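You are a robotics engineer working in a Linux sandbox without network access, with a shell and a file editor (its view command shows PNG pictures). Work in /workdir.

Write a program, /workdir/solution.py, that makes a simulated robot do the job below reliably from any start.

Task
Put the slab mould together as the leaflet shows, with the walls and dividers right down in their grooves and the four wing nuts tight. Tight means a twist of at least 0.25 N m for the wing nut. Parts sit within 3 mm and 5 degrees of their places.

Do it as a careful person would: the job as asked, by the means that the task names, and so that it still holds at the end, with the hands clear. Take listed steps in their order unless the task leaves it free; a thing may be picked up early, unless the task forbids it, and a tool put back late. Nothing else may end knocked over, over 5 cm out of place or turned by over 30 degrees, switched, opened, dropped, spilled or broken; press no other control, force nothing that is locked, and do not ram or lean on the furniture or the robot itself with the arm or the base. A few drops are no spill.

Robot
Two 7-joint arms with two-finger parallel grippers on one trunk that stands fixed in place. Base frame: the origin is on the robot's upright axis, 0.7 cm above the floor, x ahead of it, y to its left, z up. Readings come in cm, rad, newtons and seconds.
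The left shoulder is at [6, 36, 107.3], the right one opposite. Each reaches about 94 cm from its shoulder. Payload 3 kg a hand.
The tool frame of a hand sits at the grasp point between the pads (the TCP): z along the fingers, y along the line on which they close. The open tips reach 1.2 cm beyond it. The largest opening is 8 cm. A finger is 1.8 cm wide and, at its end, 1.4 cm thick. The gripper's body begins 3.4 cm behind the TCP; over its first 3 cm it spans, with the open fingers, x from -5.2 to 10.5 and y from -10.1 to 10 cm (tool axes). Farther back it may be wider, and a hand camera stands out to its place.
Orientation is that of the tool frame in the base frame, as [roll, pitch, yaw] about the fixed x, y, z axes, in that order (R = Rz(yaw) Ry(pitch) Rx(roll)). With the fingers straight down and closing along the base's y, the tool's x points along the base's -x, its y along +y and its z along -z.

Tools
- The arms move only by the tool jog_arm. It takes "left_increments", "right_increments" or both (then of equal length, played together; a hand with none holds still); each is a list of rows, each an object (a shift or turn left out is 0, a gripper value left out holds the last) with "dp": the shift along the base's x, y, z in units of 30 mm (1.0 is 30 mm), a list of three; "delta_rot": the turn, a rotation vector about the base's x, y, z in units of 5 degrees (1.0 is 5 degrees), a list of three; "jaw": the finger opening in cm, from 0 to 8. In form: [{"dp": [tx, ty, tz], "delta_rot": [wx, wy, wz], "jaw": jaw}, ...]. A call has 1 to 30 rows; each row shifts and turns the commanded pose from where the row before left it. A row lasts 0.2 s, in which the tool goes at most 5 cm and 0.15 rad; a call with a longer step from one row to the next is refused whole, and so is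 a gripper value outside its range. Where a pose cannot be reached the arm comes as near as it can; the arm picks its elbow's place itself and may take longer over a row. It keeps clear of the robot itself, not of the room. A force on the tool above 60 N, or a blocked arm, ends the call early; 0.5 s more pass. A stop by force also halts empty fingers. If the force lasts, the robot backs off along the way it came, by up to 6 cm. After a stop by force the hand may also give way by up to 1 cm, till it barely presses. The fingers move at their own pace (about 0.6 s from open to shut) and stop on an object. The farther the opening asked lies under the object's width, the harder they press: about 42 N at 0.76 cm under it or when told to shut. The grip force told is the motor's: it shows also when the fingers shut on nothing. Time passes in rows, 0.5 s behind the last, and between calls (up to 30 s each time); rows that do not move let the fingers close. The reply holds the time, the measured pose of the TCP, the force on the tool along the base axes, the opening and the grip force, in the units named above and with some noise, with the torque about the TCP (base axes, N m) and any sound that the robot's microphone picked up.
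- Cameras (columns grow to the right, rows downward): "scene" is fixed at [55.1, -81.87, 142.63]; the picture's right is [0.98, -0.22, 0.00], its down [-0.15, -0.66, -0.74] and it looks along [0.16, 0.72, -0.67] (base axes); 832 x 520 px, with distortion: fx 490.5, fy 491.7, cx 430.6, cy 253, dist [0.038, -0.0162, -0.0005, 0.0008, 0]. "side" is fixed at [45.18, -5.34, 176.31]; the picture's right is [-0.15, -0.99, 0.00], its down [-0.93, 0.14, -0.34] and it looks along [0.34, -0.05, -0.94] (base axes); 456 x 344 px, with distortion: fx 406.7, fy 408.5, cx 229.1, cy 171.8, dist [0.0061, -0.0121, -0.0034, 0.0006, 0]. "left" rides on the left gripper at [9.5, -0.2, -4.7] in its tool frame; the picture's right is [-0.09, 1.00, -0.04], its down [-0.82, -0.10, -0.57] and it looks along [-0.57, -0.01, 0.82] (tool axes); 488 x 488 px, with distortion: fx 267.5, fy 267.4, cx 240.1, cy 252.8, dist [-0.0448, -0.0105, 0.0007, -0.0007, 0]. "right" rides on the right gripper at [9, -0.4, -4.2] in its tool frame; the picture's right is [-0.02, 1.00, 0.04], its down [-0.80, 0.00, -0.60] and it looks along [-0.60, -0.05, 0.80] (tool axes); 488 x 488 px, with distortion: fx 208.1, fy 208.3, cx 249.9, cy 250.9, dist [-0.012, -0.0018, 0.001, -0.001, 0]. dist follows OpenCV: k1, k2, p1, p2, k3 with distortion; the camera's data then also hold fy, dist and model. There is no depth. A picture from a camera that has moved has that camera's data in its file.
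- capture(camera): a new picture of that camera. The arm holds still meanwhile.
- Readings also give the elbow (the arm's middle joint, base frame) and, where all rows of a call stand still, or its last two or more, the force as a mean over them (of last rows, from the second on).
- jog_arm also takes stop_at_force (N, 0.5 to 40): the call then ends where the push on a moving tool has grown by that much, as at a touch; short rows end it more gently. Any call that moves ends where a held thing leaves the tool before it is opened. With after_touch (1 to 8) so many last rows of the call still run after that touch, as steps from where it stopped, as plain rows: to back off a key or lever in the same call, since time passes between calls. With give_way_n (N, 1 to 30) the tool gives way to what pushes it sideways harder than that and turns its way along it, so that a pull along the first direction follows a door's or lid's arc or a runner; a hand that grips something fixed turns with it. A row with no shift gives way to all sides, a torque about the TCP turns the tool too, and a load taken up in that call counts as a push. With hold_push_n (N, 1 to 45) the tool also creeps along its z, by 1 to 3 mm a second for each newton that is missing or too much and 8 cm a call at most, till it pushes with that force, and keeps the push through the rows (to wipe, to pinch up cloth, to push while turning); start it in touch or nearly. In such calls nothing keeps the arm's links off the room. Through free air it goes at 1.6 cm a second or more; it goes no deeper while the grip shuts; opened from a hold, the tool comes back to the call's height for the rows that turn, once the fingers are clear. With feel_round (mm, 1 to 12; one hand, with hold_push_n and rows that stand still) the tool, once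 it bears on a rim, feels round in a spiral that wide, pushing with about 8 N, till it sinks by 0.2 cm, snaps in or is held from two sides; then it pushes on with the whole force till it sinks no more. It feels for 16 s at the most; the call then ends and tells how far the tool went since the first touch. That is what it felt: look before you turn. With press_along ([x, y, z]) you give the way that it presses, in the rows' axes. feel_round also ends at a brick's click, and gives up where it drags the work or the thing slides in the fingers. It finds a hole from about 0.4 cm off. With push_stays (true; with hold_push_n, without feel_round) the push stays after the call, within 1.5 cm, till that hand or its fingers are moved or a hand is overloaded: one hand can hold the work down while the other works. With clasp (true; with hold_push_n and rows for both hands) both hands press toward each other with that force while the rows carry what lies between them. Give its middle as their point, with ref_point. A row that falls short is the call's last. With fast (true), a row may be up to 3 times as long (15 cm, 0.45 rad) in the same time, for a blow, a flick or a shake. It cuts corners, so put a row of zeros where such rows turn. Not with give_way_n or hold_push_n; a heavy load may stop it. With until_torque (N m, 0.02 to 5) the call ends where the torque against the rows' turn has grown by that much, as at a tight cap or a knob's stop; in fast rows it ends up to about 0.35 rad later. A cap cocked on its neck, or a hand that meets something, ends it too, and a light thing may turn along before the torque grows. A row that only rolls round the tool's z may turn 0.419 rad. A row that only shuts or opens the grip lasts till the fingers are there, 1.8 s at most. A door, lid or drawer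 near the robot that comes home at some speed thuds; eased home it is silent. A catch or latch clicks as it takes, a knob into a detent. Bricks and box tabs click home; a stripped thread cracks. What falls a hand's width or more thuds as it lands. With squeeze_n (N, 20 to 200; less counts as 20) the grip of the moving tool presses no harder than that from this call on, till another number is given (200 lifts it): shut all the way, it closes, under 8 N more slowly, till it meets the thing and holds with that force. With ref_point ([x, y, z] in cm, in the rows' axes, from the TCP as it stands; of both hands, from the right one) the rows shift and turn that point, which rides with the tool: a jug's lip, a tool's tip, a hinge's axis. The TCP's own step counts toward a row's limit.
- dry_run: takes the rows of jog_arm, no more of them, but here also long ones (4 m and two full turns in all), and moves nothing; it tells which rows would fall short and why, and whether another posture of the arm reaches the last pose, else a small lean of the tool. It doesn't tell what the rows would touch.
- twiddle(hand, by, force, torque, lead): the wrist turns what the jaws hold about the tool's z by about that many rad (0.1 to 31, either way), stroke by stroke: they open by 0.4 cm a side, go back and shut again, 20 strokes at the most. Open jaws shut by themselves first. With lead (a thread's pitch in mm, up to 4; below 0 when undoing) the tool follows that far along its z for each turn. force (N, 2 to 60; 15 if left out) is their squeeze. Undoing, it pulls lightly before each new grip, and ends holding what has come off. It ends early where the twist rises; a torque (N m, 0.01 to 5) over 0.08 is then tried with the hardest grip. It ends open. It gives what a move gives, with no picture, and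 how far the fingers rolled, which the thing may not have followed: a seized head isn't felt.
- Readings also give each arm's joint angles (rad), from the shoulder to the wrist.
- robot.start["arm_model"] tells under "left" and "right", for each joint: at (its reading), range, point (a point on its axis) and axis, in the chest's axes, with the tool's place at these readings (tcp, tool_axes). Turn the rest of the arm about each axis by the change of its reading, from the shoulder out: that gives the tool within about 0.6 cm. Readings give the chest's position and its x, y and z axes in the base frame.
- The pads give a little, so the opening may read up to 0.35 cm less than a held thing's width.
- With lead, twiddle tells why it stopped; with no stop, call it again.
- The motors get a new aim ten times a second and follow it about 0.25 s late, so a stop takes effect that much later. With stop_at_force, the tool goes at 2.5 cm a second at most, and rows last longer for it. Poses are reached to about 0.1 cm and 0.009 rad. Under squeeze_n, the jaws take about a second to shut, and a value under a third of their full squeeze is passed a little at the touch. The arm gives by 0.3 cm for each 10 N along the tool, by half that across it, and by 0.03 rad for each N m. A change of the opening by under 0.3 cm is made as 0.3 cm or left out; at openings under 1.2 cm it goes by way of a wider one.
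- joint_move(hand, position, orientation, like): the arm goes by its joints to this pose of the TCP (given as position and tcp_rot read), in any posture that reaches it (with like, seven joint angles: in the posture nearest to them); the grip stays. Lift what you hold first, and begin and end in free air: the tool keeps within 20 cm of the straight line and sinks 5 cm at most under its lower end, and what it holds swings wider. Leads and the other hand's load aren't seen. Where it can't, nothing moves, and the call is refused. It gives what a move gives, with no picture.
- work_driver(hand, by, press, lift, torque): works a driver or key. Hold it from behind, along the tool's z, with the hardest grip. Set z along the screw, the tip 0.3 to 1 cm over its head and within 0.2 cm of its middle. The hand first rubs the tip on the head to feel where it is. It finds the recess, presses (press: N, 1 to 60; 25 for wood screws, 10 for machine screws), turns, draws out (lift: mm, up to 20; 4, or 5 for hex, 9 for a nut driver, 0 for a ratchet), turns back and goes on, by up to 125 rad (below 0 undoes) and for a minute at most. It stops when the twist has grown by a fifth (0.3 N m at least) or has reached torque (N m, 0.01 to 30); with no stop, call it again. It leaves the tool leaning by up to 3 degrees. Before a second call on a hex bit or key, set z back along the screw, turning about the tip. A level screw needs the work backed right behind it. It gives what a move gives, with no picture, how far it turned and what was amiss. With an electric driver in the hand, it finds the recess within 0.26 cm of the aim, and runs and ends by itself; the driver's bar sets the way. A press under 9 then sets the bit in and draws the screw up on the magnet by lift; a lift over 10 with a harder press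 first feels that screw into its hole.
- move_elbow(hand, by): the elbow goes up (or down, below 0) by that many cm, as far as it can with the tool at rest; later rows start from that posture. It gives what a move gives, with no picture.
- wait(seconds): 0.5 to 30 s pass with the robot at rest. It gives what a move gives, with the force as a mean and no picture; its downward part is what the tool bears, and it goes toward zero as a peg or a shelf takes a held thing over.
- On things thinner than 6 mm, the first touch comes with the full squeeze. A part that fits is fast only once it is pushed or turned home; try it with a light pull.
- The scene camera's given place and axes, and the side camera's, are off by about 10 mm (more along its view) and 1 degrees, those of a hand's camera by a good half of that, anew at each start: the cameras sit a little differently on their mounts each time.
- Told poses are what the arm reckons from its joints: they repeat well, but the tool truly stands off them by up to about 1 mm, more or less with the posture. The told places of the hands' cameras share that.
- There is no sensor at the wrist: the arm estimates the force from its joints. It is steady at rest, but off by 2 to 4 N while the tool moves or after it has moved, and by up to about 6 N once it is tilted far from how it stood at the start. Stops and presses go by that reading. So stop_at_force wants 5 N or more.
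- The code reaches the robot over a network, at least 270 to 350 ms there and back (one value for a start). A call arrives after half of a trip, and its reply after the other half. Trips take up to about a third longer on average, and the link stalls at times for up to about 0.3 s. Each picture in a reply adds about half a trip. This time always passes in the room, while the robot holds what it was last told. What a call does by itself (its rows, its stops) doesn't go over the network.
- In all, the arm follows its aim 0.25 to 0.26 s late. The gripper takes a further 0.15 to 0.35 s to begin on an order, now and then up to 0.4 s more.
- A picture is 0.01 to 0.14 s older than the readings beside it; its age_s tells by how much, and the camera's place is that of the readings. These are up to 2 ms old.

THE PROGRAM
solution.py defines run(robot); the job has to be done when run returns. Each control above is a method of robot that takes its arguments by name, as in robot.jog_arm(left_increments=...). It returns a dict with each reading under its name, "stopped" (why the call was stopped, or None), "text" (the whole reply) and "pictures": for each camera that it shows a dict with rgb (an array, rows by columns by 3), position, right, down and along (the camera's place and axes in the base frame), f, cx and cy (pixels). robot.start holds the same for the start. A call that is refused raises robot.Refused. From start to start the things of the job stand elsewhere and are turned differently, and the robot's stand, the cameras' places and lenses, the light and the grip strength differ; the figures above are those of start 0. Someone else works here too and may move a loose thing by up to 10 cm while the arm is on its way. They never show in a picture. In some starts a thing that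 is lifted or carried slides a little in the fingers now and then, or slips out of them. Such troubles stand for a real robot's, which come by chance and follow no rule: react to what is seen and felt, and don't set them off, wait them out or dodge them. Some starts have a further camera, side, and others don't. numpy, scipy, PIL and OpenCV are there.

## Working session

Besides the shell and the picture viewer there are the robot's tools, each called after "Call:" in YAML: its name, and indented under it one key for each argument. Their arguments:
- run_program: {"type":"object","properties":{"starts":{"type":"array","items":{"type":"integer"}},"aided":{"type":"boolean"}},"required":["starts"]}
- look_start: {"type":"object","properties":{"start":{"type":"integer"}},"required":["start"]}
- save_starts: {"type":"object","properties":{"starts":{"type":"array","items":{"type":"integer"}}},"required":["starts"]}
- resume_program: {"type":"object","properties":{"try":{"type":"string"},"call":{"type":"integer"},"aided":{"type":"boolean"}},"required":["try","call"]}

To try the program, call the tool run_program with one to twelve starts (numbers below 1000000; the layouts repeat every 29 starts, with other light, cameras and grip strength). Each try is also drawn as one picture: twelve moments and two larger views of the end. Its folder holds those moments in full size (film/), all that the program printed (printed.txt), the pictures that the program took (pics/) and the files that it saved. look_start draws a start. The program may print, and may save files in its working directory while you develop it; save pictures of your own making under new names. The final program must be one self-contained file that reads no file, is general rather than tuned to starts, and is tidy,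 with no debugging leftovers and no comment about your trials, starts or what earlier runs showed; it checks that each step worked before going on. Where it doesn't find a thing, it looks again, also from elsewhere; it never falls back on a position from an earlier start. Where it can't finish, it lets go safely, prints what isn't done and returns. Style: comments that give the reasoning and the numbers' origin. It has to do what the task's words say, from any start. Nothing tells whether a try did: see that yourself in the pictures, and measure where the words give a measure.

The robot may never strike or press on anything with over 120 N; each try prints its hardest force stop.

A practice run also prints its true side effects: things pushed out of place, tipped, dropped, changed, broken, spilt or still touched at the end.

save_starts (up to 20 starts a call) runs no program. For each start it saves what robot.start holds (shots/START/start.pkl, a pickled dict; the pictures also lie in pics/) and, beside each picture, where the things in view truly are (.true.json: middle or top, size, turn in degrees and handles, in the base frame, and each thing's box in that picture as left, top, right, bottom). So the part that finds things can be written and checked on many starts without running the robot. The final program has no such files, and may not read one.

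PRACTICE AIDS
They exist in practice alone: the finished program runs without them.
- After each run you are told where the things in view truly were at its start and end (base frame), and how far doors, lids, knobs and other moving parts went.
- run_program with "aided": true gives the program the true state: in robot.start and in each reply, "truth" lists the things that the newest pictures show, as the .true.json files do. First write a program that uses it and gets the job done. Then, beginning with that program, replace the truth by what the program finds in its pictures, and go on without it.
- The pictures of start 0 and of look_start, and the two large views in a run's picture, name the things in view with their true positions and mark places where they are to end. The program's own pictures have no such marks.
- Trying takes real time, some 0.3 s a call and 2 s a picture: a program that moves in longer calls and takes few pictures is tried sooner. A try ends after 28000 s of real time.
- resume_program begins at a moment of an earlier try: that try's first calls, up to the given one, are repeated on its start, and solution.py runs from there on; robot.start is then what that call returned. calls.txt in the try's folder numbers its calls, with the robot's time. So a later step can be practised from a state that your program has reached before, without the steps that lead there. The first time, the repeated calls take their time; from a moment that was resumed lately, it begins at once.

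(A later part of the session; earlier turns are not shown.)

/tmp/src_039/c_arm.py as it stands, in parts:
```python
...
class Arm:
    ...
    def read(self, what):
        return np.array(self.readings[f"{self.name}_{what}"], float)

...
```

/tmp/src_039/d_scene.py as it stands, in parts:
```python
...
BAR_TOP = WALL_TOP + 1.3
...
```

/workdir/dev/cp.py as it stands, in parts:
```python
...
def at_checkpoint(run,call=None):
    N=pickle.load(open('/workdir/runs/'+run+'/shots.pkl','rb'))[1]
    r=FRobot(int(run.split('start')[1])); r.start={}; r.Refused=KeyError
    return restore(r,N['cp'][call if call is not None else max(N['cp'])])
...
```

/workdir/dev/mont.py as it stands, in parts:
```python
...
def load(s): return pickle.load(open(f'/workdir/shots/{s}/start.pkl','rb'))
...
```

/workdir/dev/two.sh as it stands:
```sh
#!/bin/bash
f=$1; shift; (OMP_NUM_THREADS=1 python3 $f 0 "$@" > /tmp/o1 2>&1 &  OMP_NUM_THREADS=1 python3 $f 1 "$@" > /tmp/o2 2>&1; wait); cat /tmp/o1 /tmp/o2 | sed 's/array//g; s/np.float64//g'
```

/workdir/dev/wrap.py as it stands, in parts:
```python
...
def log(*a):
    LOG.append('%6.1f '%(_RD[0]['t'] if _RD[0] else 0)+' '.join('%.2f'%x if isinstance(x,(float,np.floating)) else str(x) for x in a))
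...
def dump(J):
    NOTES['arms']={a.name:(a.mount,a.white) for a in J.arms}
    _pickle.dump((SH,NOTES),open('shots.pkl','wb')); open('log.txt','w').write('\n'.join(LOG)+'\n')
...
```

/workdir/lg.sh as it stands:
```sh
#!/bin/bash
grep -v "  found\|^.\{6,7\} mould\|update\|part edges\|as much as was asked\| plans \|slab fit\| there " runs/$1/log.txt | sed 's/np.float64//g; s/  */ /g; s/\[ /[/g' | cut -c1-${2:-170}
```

```bash
cd /workdir; export OMP_NUM_THREADS=1; cat > /tmp/a.py <<'EOF'
import pickle,glob,re,numpy as np
np.set_printoptions(suppress=True,precision=2,linewidth=200)
def show(run,t0,t1):
    N=pickle.load(open(f'/workdir/runs/{run}/shots.pkl','rb'))[1]; print('==',run)
    for c in N['calls']:
        if t0<=c[1]<=t1:
            T=c[6]; print(c[0],'%.1f'%c[1],c[2][0],c[3],c[4],str(c[5])[:50],T[:3,3],'y%.0f'%np.degrees(np.arctan2(-T[1,0],-T[0,0])),c[9],c[10],[l for l in c[12].split('\n') if 'heard' in l])
show('040_start322',1092,1114)
show('040_start324',1178,1193)
show('040_start331',2096,2102); show('040_start331',2148,2167); show('040_start331',2217,2222)
rows=[]
for f in sorted(sum((glob.glob(f'/workdir/runs/0{k}_*/log.txt') for k in (31,32,37,38,40)),[])):
    s=open(f).read()
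    for m in re.finditer(r'  stud \[(.*?)\] ([\d.]+)\n(?:.*STOP.*\n)*.*on stud (\S+).*\n(?:.*STOP.*\n)*.*turned (\S+).*\n(?:.*STOP.*\n)*.*pulled (\S+) \[(.*?)\]',s):
        rows.append((f.split('/')[-2],np.array(m[1].split(),float),float(m[2]),float(m[3]),float(m[4]),float(m[5]),float(m[6].split()[2])))
A=np.array([r[2:] for r in rows]); print(len(A)); print('share, on stud, turned, pulled, fz'); print(np.percentile(A,[0,2,10,50,90,98,100],axis=0))
print('stud off',np.percentile([np.hypot(*r[1][:2]) for r in rows],[50,90,98,100]))
for r in rows:
    if r[3]>-.36 or r[5]>.12 or r[4]>-.42: print(r)
EOF
python3 /tmp/a.py; ./lg.sh 040_start331 150 | grep -v "pinned\|holds\|elbow\|CHECK\|STOP" | awk '$1>1850' | grep -B1 -A0 "NUT\|TROUBLE" | grep -v "^--"| cut -c1-110
```

```text
== 040_start322
470 1092.6 l 1 {} None [52.79  1.26 84.89] y9 1.32 [ 1.1 -1.5 -2.6] []
471 1095.2 l 9 {'stop_at_force': 5.0} stopped in row 9 (left hand): the force on the too [52.77  1.29 84.11] y9 1.34 [ 0.4 -0.7 -3. ] []
472 1098.2 l 8 {'hold_push_n': 6} None [52.72  1.12 84.04] y-172 1.34 [-3.9  0.8  7.1] []
473 1100.2 l 6 {'stop_at_force': 12} None [52.75  1.29 84.22] y-172 1.34 [-0.4  0.  -3.4] []
474 1101.7 l 1 {} None [52.76  1.29 84.22] y-172 4.85 [ 0.1  0.  -4.5] []
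475 1104.2 l 8 {} None [52.83  1.3  84.22] y9 4.85 [-1.1 -0.2 -4.3] []
476 1105.2 l 1 {} None [52.79  1.26 83.61] y8 4.85 [-1.5  0.5 -3. ] []
477 1107.3 l 1 {} None [52.76  1.26 83.61] y8 1.54 [-1.5  0.9 -2.8] []
478 1109.9 l 8 {'until_torque': 0.3} None [52.69  1.09 83.68] y-172 1.51 [-2.4 -1.9 -2.6] []
479 1111.3 l 1 {} None [52.79  1.24 83.59] y-172 4.82 [ 1.7 -0.2 -4.1] ['heard: thud']
480 1113.7 l 8 {} None [52.76  1.19 83.61] y8 4.82 [-0.1 -2.1 -3.8] ['heard: thud']
== 040_start324
486 1178.3 l 1 {} None [64.71 25.45 75.38] y-26 1.2 [-0.7  0.  -1. ] []
487 1179.6 l 1 {} None [64.63 25.5  77.39] y-26 1.19 [-0.5  1.6 -0.9] []
488 1185.3 l 24 {} None [74.44  8.59 85.93] y-157 1.19 [-2.3  0.7 -1.8] []
490 1187.6 l 4 {} None [74.39  8.54 85.92] y-67 0.27 [-0.3  0.8 -1.8] []
492 1190.1 l 4 {} None [74.35  8.55 85.92] y23 0.27 [-1.1  0.2 -1.1] []
== 040_start331
879 2096.0 l 11 {'stop_at_force': 6.0} None [76.1   6.26 83.79] y-94 4.75 [ 1.1 -1.6 -0.4] []
880 2097.0 l 1 {} None [76.09  6.26 83.8 ] y-94 4.75 [ 1.2 -1.6 -0.4] []
881 2098.9 l 1 {} None [76.05  6.17 83.89] y-94 0.3 [-0.1 -1.8  1.1] []
882 2100.7 l 1 {} None [76.12  6.19 83.77] y-94 4.82 [-0.2 -1.5 -0.5] []
== 040_start331
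900 2148.9 l 11 {'stop_at_force': 6.0} None [76.01  6.21 83.67] y-59 4.82 [ 2.4  0.3 -0.7] []
901 2149.9 l 1 {} None [75.95  6.2  83.75] y-59 4.82 [ 2.1 -0.4 -0.4] []
902 2151.9 l 1 {} None [76.05  6.32 83.79] y-59 1.25 [2.6 1.7 1.5] []
903 2157.8 l 25 {'until_torque': 0.55} None [76.14  6.28 83.87] y-158 0.3 [ 3.2 -0.2  2.3] []
904 2159.8 l 1 {} None [76.14  6.3  83.85] y-158 4.82 [ 1.3 -1.3  0.5] []
905 2162.3 l 8 {} None [76.06  6.17 83.75] y22 4.82 [-1.   0.6  0.1] []
906 2164.4 l 1 {} None [76.06  6.22 83.95] y22 0.3 [ 2.5 -1.2  2.1] []
907 2166.3 l 1 {} None [75.97  6.19 83.72] y22 4.79 [ 0.3 -0.8  0.6] []
== 040_start331
927 2217.2 l 1 {} None [76.09  6.2  83.77] y57 4.79 [-1.1 -0.8  1.7] []
928 2219.3 l 1 {} None [76.06  6.19 83.99] y57 0.26 [-1.9 -2.8  4.9] []
929 2221.2 l 1 {} None [76.12  6.22 83.78] y57 4.82 [ 0.  -1.4  0.6] []
210
share, on stud, turned, pulled, fz
[[  0.5   -0.57  -0.65  -0.03 -10.3 ]
 [  0.63  -0.51  -0.59  -0.01  -9.76]
 [  0.74  -0.46  -0.53   0.    -8.6 ]
 [  0.82  -0.3   -0.39   0.01  -5.65]
 [  0.89  -0.04  -0.18   0.15  -2.89]
 [  0.91   0.21  -0.05   0.25  -0.44]
 [  0.94   0.34   0.22   0.31   2.7 ]]
stud off [0.06 0.12 0.15 0.21]
('031_start166', array([-0.09,  0.01, -0.11]), 0.78, -0.25, -0.31, 0.08, -4.8)
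('031_start166', array([0.01, 0.01, 0.02]), 0.85, -0.32, -0.39, 0.11, -5.0)
('031_start166', array([-0.1 , -0.  , -0.13]), 0.87, -0.46, -0.51, 0.25, -5.8)
('031_start166', array([-0.02,  0.02, -0.  ]), 0.74, -0.18, -0.22, 0.0, -2.8)
('031_start168', array([-0.07,  0.02, -0.07]), 0.9, 0.09, -0.21, 0.22, -7.3)
('031_start168', array([ 0.01,  0.01, -0.05]), 0.71, 0.02, -0.31, 0.17, -3.9)
('031_start169', array([-0.  ,  0.01,  0.03]), 0.86, -0.31, -0.36, 0.0, -5.8)
('031_start169', array([-0.06,  0.02, -0.1 ]), 0.86, -0.3, -0.56, 0.2, -7.8)
('031_start170', array([-0.01,  0.01, -0.03]), 0.75, 0.23, -0.09, 0.05, -3.7)
('031_start171', array([-0.  , -0.  ,  0.07]), 0.86, -0.27, -0.33, 0.01, -8.8)
('031_start171', array([-0.02,  0.08,  0.  ]), 0.88, -0.28, -0.33, 0.01, -9.3)
('031_start178', array([-0.1 ,  0.05, -0.08]), 0.88, -0.16, -0.21, 0.01, -7.5)
('031_start178', array([-0.04, -0.  ,  0.02]), 0.78, -0.42, -0.65, 0.2, -1.5)
('031_start178', array([ 0.02,  0.03, -0.08]), 0.5, -0.27, -0.37, 0.31, -1.0)
('031_start183', array([-0.08,  0.01, -0.08]), 0.81, -0.37, -0.39, -0.01, -4.1)
('031_start183', array([-0.01,  0.05, -0.03]), 0.83, -0.31, -0.34, 0.0, -5.1)
('031_start183', array([-0.08, -0.03, -0.09]), 0.82, -0.18, -0.44, 0.0, -0.4)
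('031_start183', array([-0.01,  0.02, -0.01]), 0.74, -0.13, -0.19, 0.0, -4.4)
('032_start203', array([ 0.01, -0.06,  0.02]), 0.85, -0.32, -0.37, 0.0, -3.9)
('032_start203', array([-0.01, -0.01,  0.02]), 0.83, -0.14, -0.18, 0.0, -6.3)
('032_start205', array([ 0.02, -0.02,  0.02]), 0.87, -0.3, -0.34, 0.01, -3.0)
('032_start205', array([-0.1 , -0.03, -0.07]), 0.83, -0.12, -0.17, 0.07, -7.3)
('032_start205', array([-0.03, -0.05,  0.01]), 0.8, -0.06, -0.12, 0.05, -9.2)
('032_start207', array([-0.07,  0.05,  0.01]), 0.81, -0.19, -0.24, 0.0, -1.1)
('032_start207', array([-0.04,  0.04, -0.01]), 0.81, -0.35, -0.53, 0.12, -5.9)
('032_start207', array([-0.04, -0.05, -0.1 ]), 0.79, -0.31, -0.35, 0.16, -1.7)
('032_start210', array([-0.  ,  0.  ,  0.03]), 0.82, -0.14, -0.19, 0.0, -6.4)
('032_start212', array([-0.09, -0.07, -0.1 ]), 0.8, -0.42, -0.46, 0.25, -4.2)
('032_start212', array([ 0.03, -0.02,  0.01]), 0.89, -0.33, -0.38, 0.1, -4.7)
('032_start212', array([-0.08, -0.01, -0.06]), 0.84, -0.14, -0.39, 0.28, -5.7)
('032_start212', array([ 0.02, -0.02,  0.  ]), 0.79, 0.12, -0.17, 0.03, -2.9)
('032_start214', array([-0.09,  0.06, -0.09]), 0.85, -0.24, -0.29, 0.05, -4.2)
('032_start214', array([-0.02,  0.08, -0.04]), 0.78, -0.27, -0.33, 0.17, -4.8)
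('032_start214', array([-0.1 ,  0.06, -0.11]), 0.81, -0.27, -0.34, 0.21, -5.9)
('032_start214', array([ 0.06,  0.11, -0.02]), 0.63, -0.16, -0.21, 0.0, -4.5)
('032_start217', array([-0.09,  0.01, -0.13]), 0.81, -0.21, -0.49, 0.01, -7.6)
('032_start217', array([0.01, 0.01, 0.02]), 0.81, -0.07, -0.12, 0.0, -2.7)
('032_start219', array([-0.14,  0.01, -0.08]), 0.76, -0.32, -0.38, 0.0, -2.8)
('032_start219', array([ 0.04, -0.01, -0.02]), 0.79, -0.31, -0.33, -0.02, -5.7)
('032_start219', array([ 0.03, -0.  ,  0.01]), 0.82, -0.06, -0.11, 0.0, -5.9)
('032_start224', array([0.02, 0.02, 0.01]), 0.82, -0.29, -0.37, 0.0, -5.7)
('032_start224', array([-0.03, -0.01, -0.06]), 0.85, -0.34, -0.42, 0.17, -6.9)
('032_start224', array([-0.02, -0.01,  0.01]), 0.64, -0.24, -0.47, 0.09, -6.9)
('032_start226', array([-0.11,  0.02, -0.05]), 0.92, -0.13, -0.43, 0.01, -4.1)
('032_start226', array([-0.01,  0.  , -0.02]), 0.89, -0.33, -0.37, 0.0, -3.2)
('032_start226', array([-0.09, -0.02, -0.08]), 0.88, -0.35, -0.39, 0.0, -7.2)
('032_start226', array([ 0.  , -0.  ,  0.01]), 0.8, 0.25, -0.17, 0.0, -5.7)
('032_start228', array([-0.05,  0.04, -0.05]), 0.88, -0.27, -0.57, 0.13, -8.0)
('032_start228', array([ 0.05, -0.  ,  0.05]), 0.82, -0.28, -0.36, 0.07, -3.6)
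('032_start230', array([-0.05,  0.05, -0.11]), 0.94, -0.14, -0.19, 0.09, -10.1)
('032_start230', array([-0.04, -0.04,  0.06]), 0.85, -0.03, -0.17, 0.07, -0.2)
('037_start262', array([-0.06, -0.01, -0.05]), 0.75, -0.29, -0.35, 0.05, -4.4)
('037_start262', array([-0.11,  0.04, -0.08]), 0.87, -0.31, -0.37, 0.15, -8.4)
('037_start262', array([-0.06,  0.11, -0.09]), 0.87, -0.28, -0.33, 0.05, -3.3)
('037_start262', array([-0.04, -0.06,  0.01]), 0.79, 0.21, 0.16, 0.0, -4.8)
('037_start264', array([-0.02, -0.09, -0.1 ]), 0.82, -0.34, -0.39, 0.02, -3.1)
('037_start264', array([-0.04, -0.  , -0.01]), 0.89, -0.25, -0.35, 0.05, -7.9)
('037_start264', array([-0.  ,  0.  ,  0.03]), 0.9, -0.2, -0.26, 0.0, -5.6)
('037_start264', array([-0.01, -0.  ,  0.04]), 0.84, 0.34, 0.22, 0.09, -0.6)
('037_start266', array([-0.07, -0.  , -0.1 ]), 0.52, -0.25, -0.25, 0.01, -3.8)
('037_start266', array([-0.02, -0.02, -0.13]), 0.78, -0.28, -0.29, 0.01, -4.8)
('037_start266', array([-0.1 ,  0.01, -0.12]), 0.86, -0.29, -0.3, 0.02, -7.6)
('037_start266', array([ 0.01,  0.01, -0.05]), 0.75, -0.02, -0.09, 0.01, -4.1)
('037_start267', array([ 0.  , -0.01, -0.02]), 0.84, -0.38, -0.4, 0.01, -7.3)
('037_start267', array([-0.08, -0.05, -0.07]), 0.84, -0.42, -0.44, 0.13, -8.3)
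('037_start267', array([ 0.01,  0.01, -0.03]), 0.82, 0.05, -0.22, 0.0, -4.6)
('037_start269', array([-0.12, -0.06, -0.07]), 0.84, -0.23, -0.5, 0.0, -10.3)
('037_start269', array([ 0.03, -0.06,  0.02]), 0.83, -0.04, -0.1, 0.0, 2.3)
('037_start271', array([-0.07,  0.01, -0.12]), 0.81, -0.16, -0.2, 0.09, -9.3)
('037_start271', array([ 0.  , -0.01,  0.07]), 0.83, -0.22, -0.31, 0.06, -0.4)
('037_start271', array([-0.1 , -0.03, -0.08]), 0.83, -0.28, -0.33, 0.05, -7.8)
('037_start271', array([ 0.04, -0.02,  0.  ]), 0.75, 0.11, 0.05, 0.0, -4.4)
('037_start273', array([ 0.06,  0.  , -0.01]), 0.85, -0.3, -0.38, 0.01, -6.4)
('037_start273', array([-0.02,  0.02, -0.04]), 0.77, -0.3, -0.33, 0.08, -6.0)
('037_start273', array([ 0.04, -0.02, -0.06]), 0.77, -0.38, -0.41, 0.0, -7.1)
('037_start274', array([-0.05, -0.04,  0.01]), 0.83, -0.05, -0.1, 0.03, -5.8)
('037_start274', array([-0.08,  0.05, -0.17]), 0.91, -0.5, -0.63, 0.13, -4.0)
('037_start274', array([ 0.02,  0.03, -0.01]), 0.81, -0.35, -0.37, 0.0, -6.7)
('037_start274', array([ 0.06, -0.03, -0.04]), 0.84, -0.26, -0.31, 0.12, -1.5)
('037_start276', array([-0.08,  0.01, -0.09]), 0.86, -0.28, -0.53, -0.02, -9.4)
('037_start276', array([-0.01, -0.01,  0.06]), 0.9, -0.06, -0.36, 0.0, -6.6)
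('037_start276', array([-0.1 , -0.  , -0.07]), 0.84, -0.12, -0.37, 0.11, -9.4)
('037_start279', array([-0.09, -0.1 , -0.09]), 0.9, -0.32, -0.37, 0.02, -8.4)
('037_start279', array([-0.01, -0.02,  0.04]), 0.89, -0.15, -0.19, 0.0, -5.9)
('037_start279', array([-0.  , -0.03,  0.02]), 0.88, -0.18, -0.23, 0.01, -5.5)
('038_start278', array([-0.02, -0.04, -0.07]), 0.77, 0.01, -0.04, 0.01, -5.9)
('038_start278', array([-0.02,  0.04, -0.08]), 0.79, -0.29, -0.37, 0.02, -4.6)
('038_start278', array([ 0.02,  0.07, -0.06]), 0.79, 0.2, 0.16, 0.0, -5.0)
('038_start278', array([ 0.,  0., -0.]), 0.66, -0.08, -0.15, -0.01, -2.8)
('038_start280', array([ 0.01, -0.02, -0.02]), 0.8, -0.21, -0.45, 0.0, -3.7)
('038_start280', array([0.  , 0.  , 0.01]), 0.83, -0.22, -0.27, 0.0, -6.0)
('038_start290', array([0.02, 0.02, 0.01]), 0.68, -0.17, -0.21, 0.0, -3.7)
('038_start292', array([-0.09,  0.06, -0.06]), 0.91, -0.34, -0.4, 0.0, -6.4)
('038_start292', array([ 0.04,  0.07, -0.07]), 0.87, -0.3, -0.39, 0.01, -3.5)
('038_start292', array([0.04, 0.04, 0.01]), 0.79, 0.06, -0.19, 0.01, -4.6)
('038_start294', array([-0.02, -0.01,  0.  ]), 0.83, -0.36, -0.41, 0.01, -4.8)
('038_start294', array([-0.08,  0.02,  0.  ]), 0.78, -0.13, -0.2, 0.15, -4.4)
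('038_start297', array([-0.  ,  0.09,  0.06]), 0.85, -0.34, -0.4, 0.01, -5.6)
('038_start299', array([-0.04,  0.02, -0.04]), 0.85, -0.33, -0.38, 0.0, -5.4)
('038_start299', array([ 0.02,  0.05, -0.01]), 0.87, -0.33, -0.39, 0.0, -3.7)
('038_start299', array([-0.06,  0.06, -0.06]), 0.77, -0.33, -0.38, 0.0, -9.5)
('038_start299', array([-0.  ,  0.02,  0.01]), 0.76, 0.08, -0.22, 0.0, -2.0)
('038_start310', array([-0.1 ,  0.06, -0.11]), 0.91, -0.27, -0.47, 0.0, -7.1)
('038_start310', array([-0.02,  0.03,  0.04]), 0.91, -0.29, -0.35, 0.0, -6.8)
('038_start310', array([0.02, 0.04, 0.01]), 0.73, -0.09, -0.11, 0.0, -5.5)
('038_start312', array([-0.  ,  0.02,  0.04]), 0.85, -0.27, -0.37, 0.1, -7.9)
('038_start312', array([ 0.04, -0.03, -0.03]), 0.81, -0.35, -0.41, 0.03, -6.9)
('038_start312', array([-0.04, -0.01,  0.  ]), 0.78, -0.06, -0.32, 0.2, -8.6)
('038_start314', array([-0.09,  0.02, -0.08]), 0.77, -0.23, -0.48, 0.07, -9.2)
('038_start314', array([-0.08,  0.1 , -0.09]), 0.89, -0.23, -0.5, -0.03, -1.8)
('038_start314', array([0.  , 0.02, 0.04]), 0.76, 0.08, -0.23, 0.0, -3.4)
('038_start316', array([-0.1 ,  0.02, -0.1 ]), 0.85, -0.16, -0.38, 0.0, -4.9)
('038_start316', array([-0.  ,  0.01,  0.05]), 0.88, -0.28, -0.35, 0.0, -9.0)
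('038_start316', array([0.  , 0.03, 0.03]), 0.87, -0.32, -0.37, 0.01, -4.9)
('038_start318', array([0.01, 0.03, 0.01]), 0.74, -0.04, -0.35, 0.25, -6.4)
('040_start297', array([ 0.07, -0.02, -0.06]), 0.81, -0.27, -0.5, 0.0, -7.8)
('040_start297', array([ 0.03,  0.05, -0.06]), 0.76, -0.32, -0.36, 0.0, -5.3)
('040_start312', array([-0.03,  0.03, -0.04]), 0.83, -0.3, -0.4, 0.09, -8.2)
('040_start312', array([ 0.02, -0.03, -0.05]), 0.81, -0.29, -0.36, 0.0, -3.5)
('040_start312', array([-0.02, -0.02, -0.  ]), 0.83, -0.35, -0.4, 0.09, -9.5)
('040_start312', array([ 0.  , -0.01, -0.04]), 0.77, -0.08, -0.44, 0.0, -5.4)
('040_start320', array([ 0.  , -0.05, -0.05]), 0.74, -0.36, -0.41, 0.0, -4.8)
('040_start320', array([ 0.02,  0.  , -0.04]), 0.84, -0.27, -0.31, -0.01, -6.0)
('040_start320', array([-0.01,  0.01,  0.01]), 0.79, -0.29, -0.35, 0.01, -6.0)
('040_start320', array([ 0.02, -0.07, -0.13]), 0.72, -0.21, -0.25, -0.01, -4.2)
('040_start322', array([ 0.01, -0.01, -0.1 ]), 0.78, 0.07, -0.16, 0.01, -4.0)
('040_start322', array([-0.04,  0.21, -0.09]), 0.71, -0.28, -0.35, 0.18, -3.4)
('040_start322', array([ 0.04, -0.01, -0.05]), 0.69, -0.16, -0.48, 0.3, -2.8)
('040_start322', array([0.09, 0.07, 0.02]), 0.71, -0.19, -0.26, 0.0, -5.8)
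('040_start324', array([-0.03,  0.03, -0.06]), 0.76, -0.24, -0.28, 0.0, -3.8)
('040_start324', array([ 0.02,  0.01, -0.03]), 0.72, -0.27, -0.29, 0.0, -5.9)
('040_start324', array([ 0.03,  0.01, -0.08]), 0.84, -0.27, -0.32, 0.09, -8.2)
('040_start325', array([-0.1 , -0.02, -0.12]), 0.79, -0.36, -0.4, 0.19, -6.0)
('040_start325', array([ 0.05, -0.02, -0.03]), 0.89, 0.29, -0.12, 0.26, -3.3)
('040_start327', array([-0.1 ,  0.01, -0.13]), 0.77, -0.47, -0.54, 0.19, -8.9)
('040_start327', array([ 0.05, -0.01,  0.02]), 0.82, -0.36, -0.41, 0.01, -5.9)
('040_start329', array([-0.01, -0.02, -0.11]), 0.78, -0.35, -0.41, 0.05, -6.7)
('040_start329', array([0.04, 0.04, 0.04]), 0.86, -0.25, -0.35, 0.08, -6.5)
('040_start329', array([-0.03,  0.01, -0.07]), 0.9, -0.29, -0.33, 0.01, -9.4)
('040_start329', array([ 0.11,  0.02, -0.04]), 0.86, -0.33, -0.4, 0.01, -2.7)
('040_start330', array([-0.1 , -0.06, -0.06]), 0.81, -0.24, -0.31, 0.01, -6.8)
('040_start330', array([ 0.  , -0.02,  0.02]), 0.85, -0.19, -0.28, 0.0, -5.0)
('040_start330', array([-0.01, -0.01,  0.03]), 0.83, 0.15, -0.07, 0.0, -7.6)
('040_start331', array([ 0.01, -0.  , -0.03]), 0.66, 0.12, -0.18, 0.0, -4.6)
('040_start332', array([-0.09,  0.  , -0.08]), 0.66, -0.44, -0.49, 0.18, -5.0)
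('040_start332', array([-0.15,  0.07, -0.08]), 0.79, -0.45, -0.52, 0.15, -6.2)
('040_start332', array([-0.06,  0.  ,  0.02]), 0.76, 0.08, -0.2, 0.13, -3.3)
('040_start333', array([-0.09, -0.03, -0.17]), 0.74, -0.23, -0.28, 0.14, -6.4)
('040_start333', array([-0.  ,  0.05,  0.03]), 0.87, -0.2, -0.26, 0.0, -5.2)
('040_start333', array([-0.12,  0.02, -0.13]), 0.84, -0.55, -0.6, 0.19, -6.9)
1891.3 stroke 743 of 180 [0.03 0.01 0.04] 1.25 1.25 [2.1 0.4 2.3] [-0.17 0.12 0.02]
1894.8 NUT [10. 9.] left 743 True [-2.1 1.2 14.6] [0.05 0.03 -0.01]
2009.5 stroke 1108 of 179 [-0.08 -0.04 -0.1 ] 1.25 1.25 [-0.8 0.3 1.5] [0.15 -0.24 -0.16]
2012.9 NUT [-10. -9.] right 1108 True [0.3 0. 15.2] [0.06 -0.05 -0.01]
2060.8 stroke 56 of 65 [-0.03 0.02 0.07] 1.25 1.25 [0.5 1.7 0.8] [0.1 -0.3 0.1]
2064.1 NUT [-10. 9.] right 56 True [-1.4 0.6 14.6] [0.02 -0.01 0. ]
2066.1 pin [10. -9.] left [-10. 2.] [58.9 -10.7 83. ] y75 tilt0 -7.23 8.61
2100.7 TROUBLE the fingers missed the nut's hub
2157.8 stroke 99 of 99 [0.1 0.04 0.12] 1.25 0.30 [3.2 -0.2 2.3] [0.12 -0.15 0.02]
2166.3 TROUBLE the fingers missed the nut's hub
2181.5 pin [10. -9.] left [-10. -2.] [63.9 -11.6 83.5] y75 tilt20 -3.61 13.61
2221.2 TROUBLE the fingers missed the nut's hub
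2293.6 stroke 179 of 181 [0.01 0.06 0.03] 1.25 1.25 [1.6 1.4 0.7] [-0.16 0.13 -0.17]
2297.1 NUT [10. -9.] left 179 True [-1.4 0.2 14.4] [0. 0.03 -0.01]
2329.0 stroke 1 of 156 [-0.01 0.01 0.06] 1.25 1.25 [2.1 0.2 -0.3] [-0.17 0.31 -0.05]
2332.3 NUT [10. 9.] left 1 True [-3.7 -2.9 14.9] [0.02 -0.02 0.01]
2372.2 stroke 27 of 229 [-0.02 -0. -0.02] 1.25 1.25 [0.6 1.7 1.4] [0.02 -0.11 0.28]
2375.6 NUT [-10. -9.] right 27 True [-0.5 0.4 14.3] [0.02 0. 0. ]
2420.9 stroke 24 of 188 [-0.07 0.04 -0.09] 1.25 1.25 [3.5 2.5 0.8] [0.07 -0.05 0.45]
2424.2 NUT [-10. 9.] right 24 True [-3.1 2.2 14.3] [0.04 -0.04 0.01]
2465.1 stroke 14 of 70 [-0.02 0.04 0. ] 1.25 1.25 [0.1 -1.3 0.6] [-0.08 -0.08 0.18]
2468.4 NUT [10. -9.] left 14 True [-4.1 -2. 14.4] [0.03 0.02 0.01]
```

```bash
cd /workdir; export OMP_NUM_THREADS=1; cat > dev/threads.py <<'EOF'
import pickle,glob,re,sys,numpy as np
np.set_printoptions(suppress=True,precision=2,linewidth=200)
rows=[]
for f in sorted(sum((glob.glob(f'/workdir/runs/0{k}_*/shots.pkl') for k in (31,32,37,38,40)),[])):
    C=pickle.load(open(f,'rb'))[1]['calls']
    for i,c in enumerate(C[:-5]):
        if c[4]=={'hold_push_n':6} and C[i+1][4]=={'stop_at_force':12} and C[i+2][9]>4:
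            p=lambda k:C[i+k][6][:3,3]; fz=lambda k:C[i+k][10][2]
            g=next(x for x in C[i+3:] if x[9]<3)
            rows.append((f.split('/')[-2],c[0],p(1)[2]-p(0)[2],p(2)[2]-p(1)[2],p(3)[2]-p(1)[2],fz(-2),fz(0),fz(1),fz(2),np.hypot(*(p(0)-p(-2))[:2]),np.hypot(*(p(2)-p(1))[:2]),g[9]-c[9]))
pickle.dump(rows,open('/tmp/threads.pkl','wb'))
A=np.array([r[2:] for r in rows]); print(len(A)); print('pulled spring spring2 f_free f_press f_pull f_open drift side dw'); print(np.percentile(A,[0,5,25,50,75,95,100],axis=0))
print('f_open-f_pull',np.percentile(A[:,6]-A[:,5],[0,2,5,10,25,50,75,100]))
for r in rows:
    if r[8]-r[7]<1.2 and r[3]<.05: print(r[0][:3],r[0][9:],r[1],np.array(r[2:]))
EOF
python3 dev/threads.py | head -36; grep "^.\{6,7\} mould" runs/040_start331/log.txt | sed 's/ mould.*\] 0\./ ./; s/  */ /g' | awk '$1>1000' | awk 'NR%2' | tr '\n' ';' | cut -c1-1200; echo;  grep "^.\{6,7\} mould" runs/040_start329/log.txt | sed 's/ mould.*\] 0\.\([0-9]* tilt\)/ .\1/; s/  */ /g' | awk 'NR%12==0' | tr '\n' ';' | cut -c1-900
```

```text
210
pulled spring spring2 f_free f_press f_pull f_open drift side dw
[[ -0.03  -0.16  -0.09  -3.1    2.5  -10.3   -4.5    0.     0.    -0.04]
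 [  0.    -0.08   0.07  -2.1    3.54  -9.4   -2.2    0.02   0.     0.  ]
 [  0.     0.     0.23  -0.47   4.72  -7.1   -0.7    0.05   0.01   0.  ]
 [  0.01   0.01   0.29   0.4    5.5   -5.65   0.4    0.09   0.01   0.02]
 [  0.08   0.01   0.36   1.3    6.3   -4.1    1.2    0.13   0.04   0.05]
 [  0.2    0.13   0.41   2.5    7.55  -1.75   2.45   0.19   0.09   0.07]
 [  0.31   0.21   0.47   3.     8.5    2.7    3.2    0.38   0.16   0.2 ]]
f_open-f_pull [-1.1   0.34  1.    2.7   4.4   5.9   7.5  11.7 ]
031 178 1076 [ 0.31 -0.05 -0.09 -0.1   4.   -1.   -0.4   0.25  0.09  0.05]
031 183 1213 [ 0.   -0.01  0.02  1.4   3.9  -0.4   0.6   0.15  0.11  0.01]
037 264 779 [ 0.09  0.01  0.01  0.9   5.2  -0.6  -0.9   0.08  0.    0.04]
037 269 676 [ 0.    0.02 -0.05  0.4   7.8   2.3   1.2   0.06  0.08  0.03]
038 297 720 [ 0.   -0.02 -0.01  2.8   5.1   2.7   2.4   0.16  0.1   0.04]
040 322 472 [ 0.18  0.    0.   -2.6   7.1  -3.4  -4.5   0.16  0.01  0.2 ]
1008.4 .60;1311.6 .68;1608.1 .69;1709.6 .68;1814.5 .67;1907.8 .59;2029.8 .60;2074.0 .65;2129.4 .66;2193.7 .68;2253.3 .67;2305.9 .65;2344.6 .63;2392.9 .66;2438.5 .66;

 619.0 .79 tilt [-1.2 -0.21] -0.06; 817.1 .78 tilt [-1.35 -0.06] -0.16;1295.2 .75 tilt [-0.94 -0.11] -0.24;1501.2 .84 tilt [-0.9 -0.23] -0.28;2007.5 .69 tilt [-1.13 -0.22] -0.26;2759.1 .68 tilt [-1.28 -0.18] -0.18;
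```

```bash
cd /workdir && export OMP_NUM_THREADS=1; awk '$1>2066 && $1<2300' runs/040_start331/log.txt | grep " mould\|pinned\|holds" | sed 's/np.float64//g; s/  */ /g' | cut -c1-90; cat > /tmp/a.py <<'EOF'
exec(open('/workdir/dev/cp.py').read())
A=np.array([r[2:] for r in pickle.load(open('/tmp/threads.pkl','rb'))])
print('open-free',np.percentile(A[:,6]-A[:,3],[0,1,5,50,95,100]),'pull-free',np.percentile(A[:,5]-A[:,3],[0,5,25,50,75,95,100]))
print('lifted',np.percentile((A[:,5]-A[:,3])[A[:,0]>.12],[0,5,25,50,75,95,100]))
C=pickle.load(open('/workdir/runs/040_start322/shots.pkl','rb'))[1]['calls']
print([c[6][:3,3] for c in C if c[4]=={'stop_at_force':5.0} and c[6][0,3]<54 and c[6][2,3]>82])
for f in sorted(glob.glob('/workdir/runs/0[34][08]_*/shots.pkl')):
    run=f.split('/')[-2]
    if run[:3]=='030': continue
    N=pickle.load(open(f,'rb'))[1]; J=at_checkpoint(run)
    z0=J.bench.height-J.mould.shape.low[2]+BAR_TOP*J.shapes['base'].scale+1.65
    C=N['calls']; D=np.array([(C[i-2][6][2,3]-z0,C[i-1][9]) for i,c in enumerate(C) if c[4].get('until_torque')])
    print(run[9:],'scale %.2f'%J.shapes['base'].scale,'bar top %.2f'%(z0-1.65),np.percentile(D[:,0],[0,50,100]).round(2),np.percentile(D[:,1],[0,50,100]).round(2))
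EOF
python3 /tmp/a.py; grep -n '"wing nut"' src/b1_shapes.py; sed -n '/^def refine/,/^def /p' src/b2_view.py | head -50
```

```text
2074.0 mould [ 0.03 -0.03 0.16] [0.56, 0.51] 0.65
2082.7 pinned [ 0. -0.02 -0.24] [-3.6 0.2 15. ] 
2087.2 mould [-0.02 -0.02 0.09] [0.58, 0.54] 0.62
2087.2 holds [ 0.01 -0. -0.33] [-3. 0.8 14.8]
2129.4 mould [ 0.04 0.01 -0.09] [0.57, 0.52] 0.66
2138.1 pinned [ 0.12 0.03 -0.23] [-3.8 -0.7 14.4] 
2142.5 mould [-0.02 -0.02 0.1 ] [0.6, 0.55] 0.64
2142.5 holds [ 0.13 0.05 -0.33] [-3.3 -0.8 13.5]
2193.7 mould [ 0.01 -0.05 -0.11] [0.54, 0.49, 0.44] 0.68
2203.7 pinned [ 0.08 -0.03 -0.22] [-4.8 -0.9 15.2] 
2208.1 mould [-0. 0.01 0.09] [0.67, 0.62] 0.69
2208.1 holds [ 0.12 -0.02 -0.32] [-4.6 -1. 14.9]
2253.3 mould [ 0.07 -0.01 -0.06] [0.59, 0.54] 0.67
2261.8 pinned [ 0.06 -0.01 -0.24] [-2.6 -1.9 14.7] 
2266.2 mould [-0.02 0.03 0.05] [0.61, 0.56] 0.64
2266.2 holds [ 0.12 -0.01 -0.29] [-1.2 0.8 14.2]
open-free [-3.4   -2.7   -2.155 -0.05   1.855  3.1  ] pull-free [-12.    -10.5    -7.675  -5.8    -4.3    -1.145   1.9  ]
lifted [-10.7    -9.325  -8.325  -6.75   -4.125  -0.855  -0.2  ]
[array([52.77,  1.29, 84.11]), array([52.83,  1.42, 84.1 ])]
278 scale 0.96 bar top 82.50 [-0.14  0.    0.12] [1.26 1.3  1.37]
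280 scale 0.95 bar top 82.40 [-0.19 -0.    0.12] [1.22 1.25 1.29]
290 scale 0.98 bar top 81.83 [-0.16  0.03  0.2 ] [1.26 1.28 1.36]
292 scale 0.97 bar top 83.31 [-0.13  0.    0.13] [1.25 1.3  1.32]
294 scale 0.95 bar top 83.13 [-0.12 -0.02  0.33] [1.23 1.23 1.29]
297 scale 1.03 bar top 83.04 [-0.11  0.06  0.13] [1.38 1.44 1.44]
299 scale 0.95 bar top 83.21 [-0.21 -0.04  0.14] [1.22 1.26 1.28]
310 scale 0.97 bar top 82.77 [-0.19 -0.02  0.14] [1.28 1.31 1.34]
312 scale 0.94 bar top 81.28 [-0.1   0.    0.11] [1.22 1.28 1.3 ]
314 scale 1.01 bar top 82.67 [-0.16 -0.04  0.11] [1.32 1.37 1.39]
316 scale 1.02 bar top 83.23 [-0.2  -0.04  0.12] [1.33 1.39 1.39]
318 scale 0.96 bar top 82.67 [-0.16  0.03  0.13] [1.25 1.3  1.3 ]
297 scale 1.03 bar top 82.94 [-0.12  0.    0.13] [1.38 1.42 1.46]
312 scale 0.94 bar top 81.27 [-0.11 -0.    0.09] [1.22 1.28 1.3 ]
320 scale 0.94 bar top 82.85 [-0.11  0.    0.2 ] [1.22 1.25 1.37]
322 scale 0.98 bar top 81.89 [-0.03  0.04  0.07] [1.32 1.34 1.54]
324 scale 0.92 bar top 81.18 [-0.04 -0.    0.06] [1.23 1.24 1.24]
325 scale 0.96 bar top 81.55 [-0.31  0.1   0.23] [1.28 1.32 1.39]
327 scale 0.95 bar top 82.03 [-0.13 -0.01  0.14] [1.24 1.28 1.32]
329 scale 0.99 bar top 81.72 [-0.47 -0.27  0.22] [1.29 1.33 1.36]
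330 scale 0.94 bar top 83.12 [-0.28  0.03  0.22] [1.25 1.27 1.32]
331 scale 0.93 bar top 81.96 [-0.23  0.06  0.21] [1.19 1.22 1.25]
332 scale 0.94 bar top 82.26 [-0.24  0.09  0.21] [1.23 1.27 1.3 ]
333 scale 0.97 bar top 82.42 [-0.18 -0.01  0.17] [1.24 1.29 1.3 ]
125:         "clamp bar": (23.4, 2.2, 1.3), "wing nut": (3.6, 1.5, 2.1)}
145:    "wing nut": [rod(0, 0, 1.5, (-1.05, -0.15))]
def refine(spreads, views, others, mount=None, trim=None, reaches=(4, 3, 2, 2), dark=0.02):
    """Least-squares fit of edges. `spreads` gives each free body the doubt about its
    pose (6 numbers, a 7th for its scale); `mount` and `trim` free the cameras too."""
    spreads = dict(spreads)
    bodies = list(spreads)
    if mount is not None:
        spreads.update({view.arm: mount for view in views})
    if trim is not None:
        spreads.update({view: trim for view in views})
    ends = np.cumsum([len(spread) for spread in spreads.values()])
    columns = {key: slice(end - len(spreads[key]), end) for key, end in zip(spreads, ends)}
    doubt = np.concatenate(list(spreads.values()))
    moved = np.zeros(len(doubt))
    for reach in reaches:
        blocks = []
        for view, body in itertools.product(views, bodies):
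            points, pixels, across, gradients = view.edges(body, list(others) + bodies)
            if len(points):
                rows = np.zeros((len(points), len(doubt)))
                growth = ((points - body.centre) * gradients).sum(1)
                rows[:, columns[body]] = np.c_[leverage(body.pose, points, gradients), growth][:, :len(spreads[body])]
                for key in (view, view.arm):
                    if key in columns:
                        rows[:, columns[key]] = -leverage(view.pose, points, gradients)
                blocks.append((rows * doubt, *view.offsets(pixels, across, reach, dark)))
        if not blocks:
            return
        rows, offsets, strength = map(np.concatenate, zip(*blocks))
        step = np.zeros(len(doubt))
        for _ in range(6):
            # Neighbouring points share their errors, so each counts as good to 1 px only.
            weight = strength / (1 + ((offsets - rows @ step) / (reach / 5)) ** 2)
            step = np.linalg.solve((rows.T * weight) @ rows + np.eye(len(doubt)), (rows.T * weight) @ offsets - moved)
        moved += step
        for key, span in columns.items():
            change = (step * doubt)[span]
            if isinstance(key, Body):
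                key.pose = nudged(key.pose, change)
                if len(change) > 6:
                    key.shape.resize(1 + change[6])
            elif isinstance(key, View):
                key.trim += change
            else:
                key.mount += change


def edge_share(body, views, others, known=()):
```

```bash
cd /workdir && wc -l src/*.py && cat build.sh && cat dev/ed.py && grep -n "^def \|^class " src/f_job.py src/e_handling.py
```

```text
   100 src/a_geom.py
   180 src/b1_shapes.py
   238 src/b2_view.py
   461 src/b3_search.py
   250 src/c_arm.py
   330 src/d_scene.py
   451 src/e_handling.py
   689 src/f_job.py
  2699 total
#!/bin/bash
cd /workdir; cat src/[a-f]*.py dev/wrap.py ${1:-dev/main.py} > solution.py; python3 -c "import solution"; python3 -m pyflakes solution.py 2>/dev/null | head
def sub(f,a,b):
    import glob
    f=glob.glob('/workdir/src/'+f+'*')[0] if '/' not in f else f
    s=open(f).read(); assert s.count(a)==1,(f,s.count(a),a); open(f,'w').write(s.replace(a,b))
def cut(f,a,b,new):
    """replace from a up to (not including) b"""
    import glob
    f=glob.glob('/workdir/src/'+f+'*')[0] if '/' not in f else f
    s=open(f).read(); assert s.count(a)==1,(f,s.count(a),a); i=s.index(a); j=s.index(b,i+1) if b else len(s); open(f,'w').write(s[:i]+new+s[j:])
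src/f_job.py:15:class Job(Handler):
src/f_job.py:682:def run(robot):
src/e_handling.py:13:def tip_depth(lean):
src/e_handling.py:18:def lies_flat(part):
src/e_handling.py:22:def footing(slab):
src/e_handling.py:30:def squared(part):
src/e_handling.py:37:def slab_grasps(part):
src/e_handling.py:55:def nut_grasps(lying):
src/e_handling.py:70:def grasps(part):
src/e_handling.py:80:def touches(slab, move):
src/e_handling.py:98:def span(part, tool):
src/e_handling.py:103:def strain(arm, tool):
src/e_handling.py:112:def by_wing_tips(grasp):
src/e_handling.py:119:def supposing(part, other_pose):
src/e_handling.py:127:class Handler(Scene):
```

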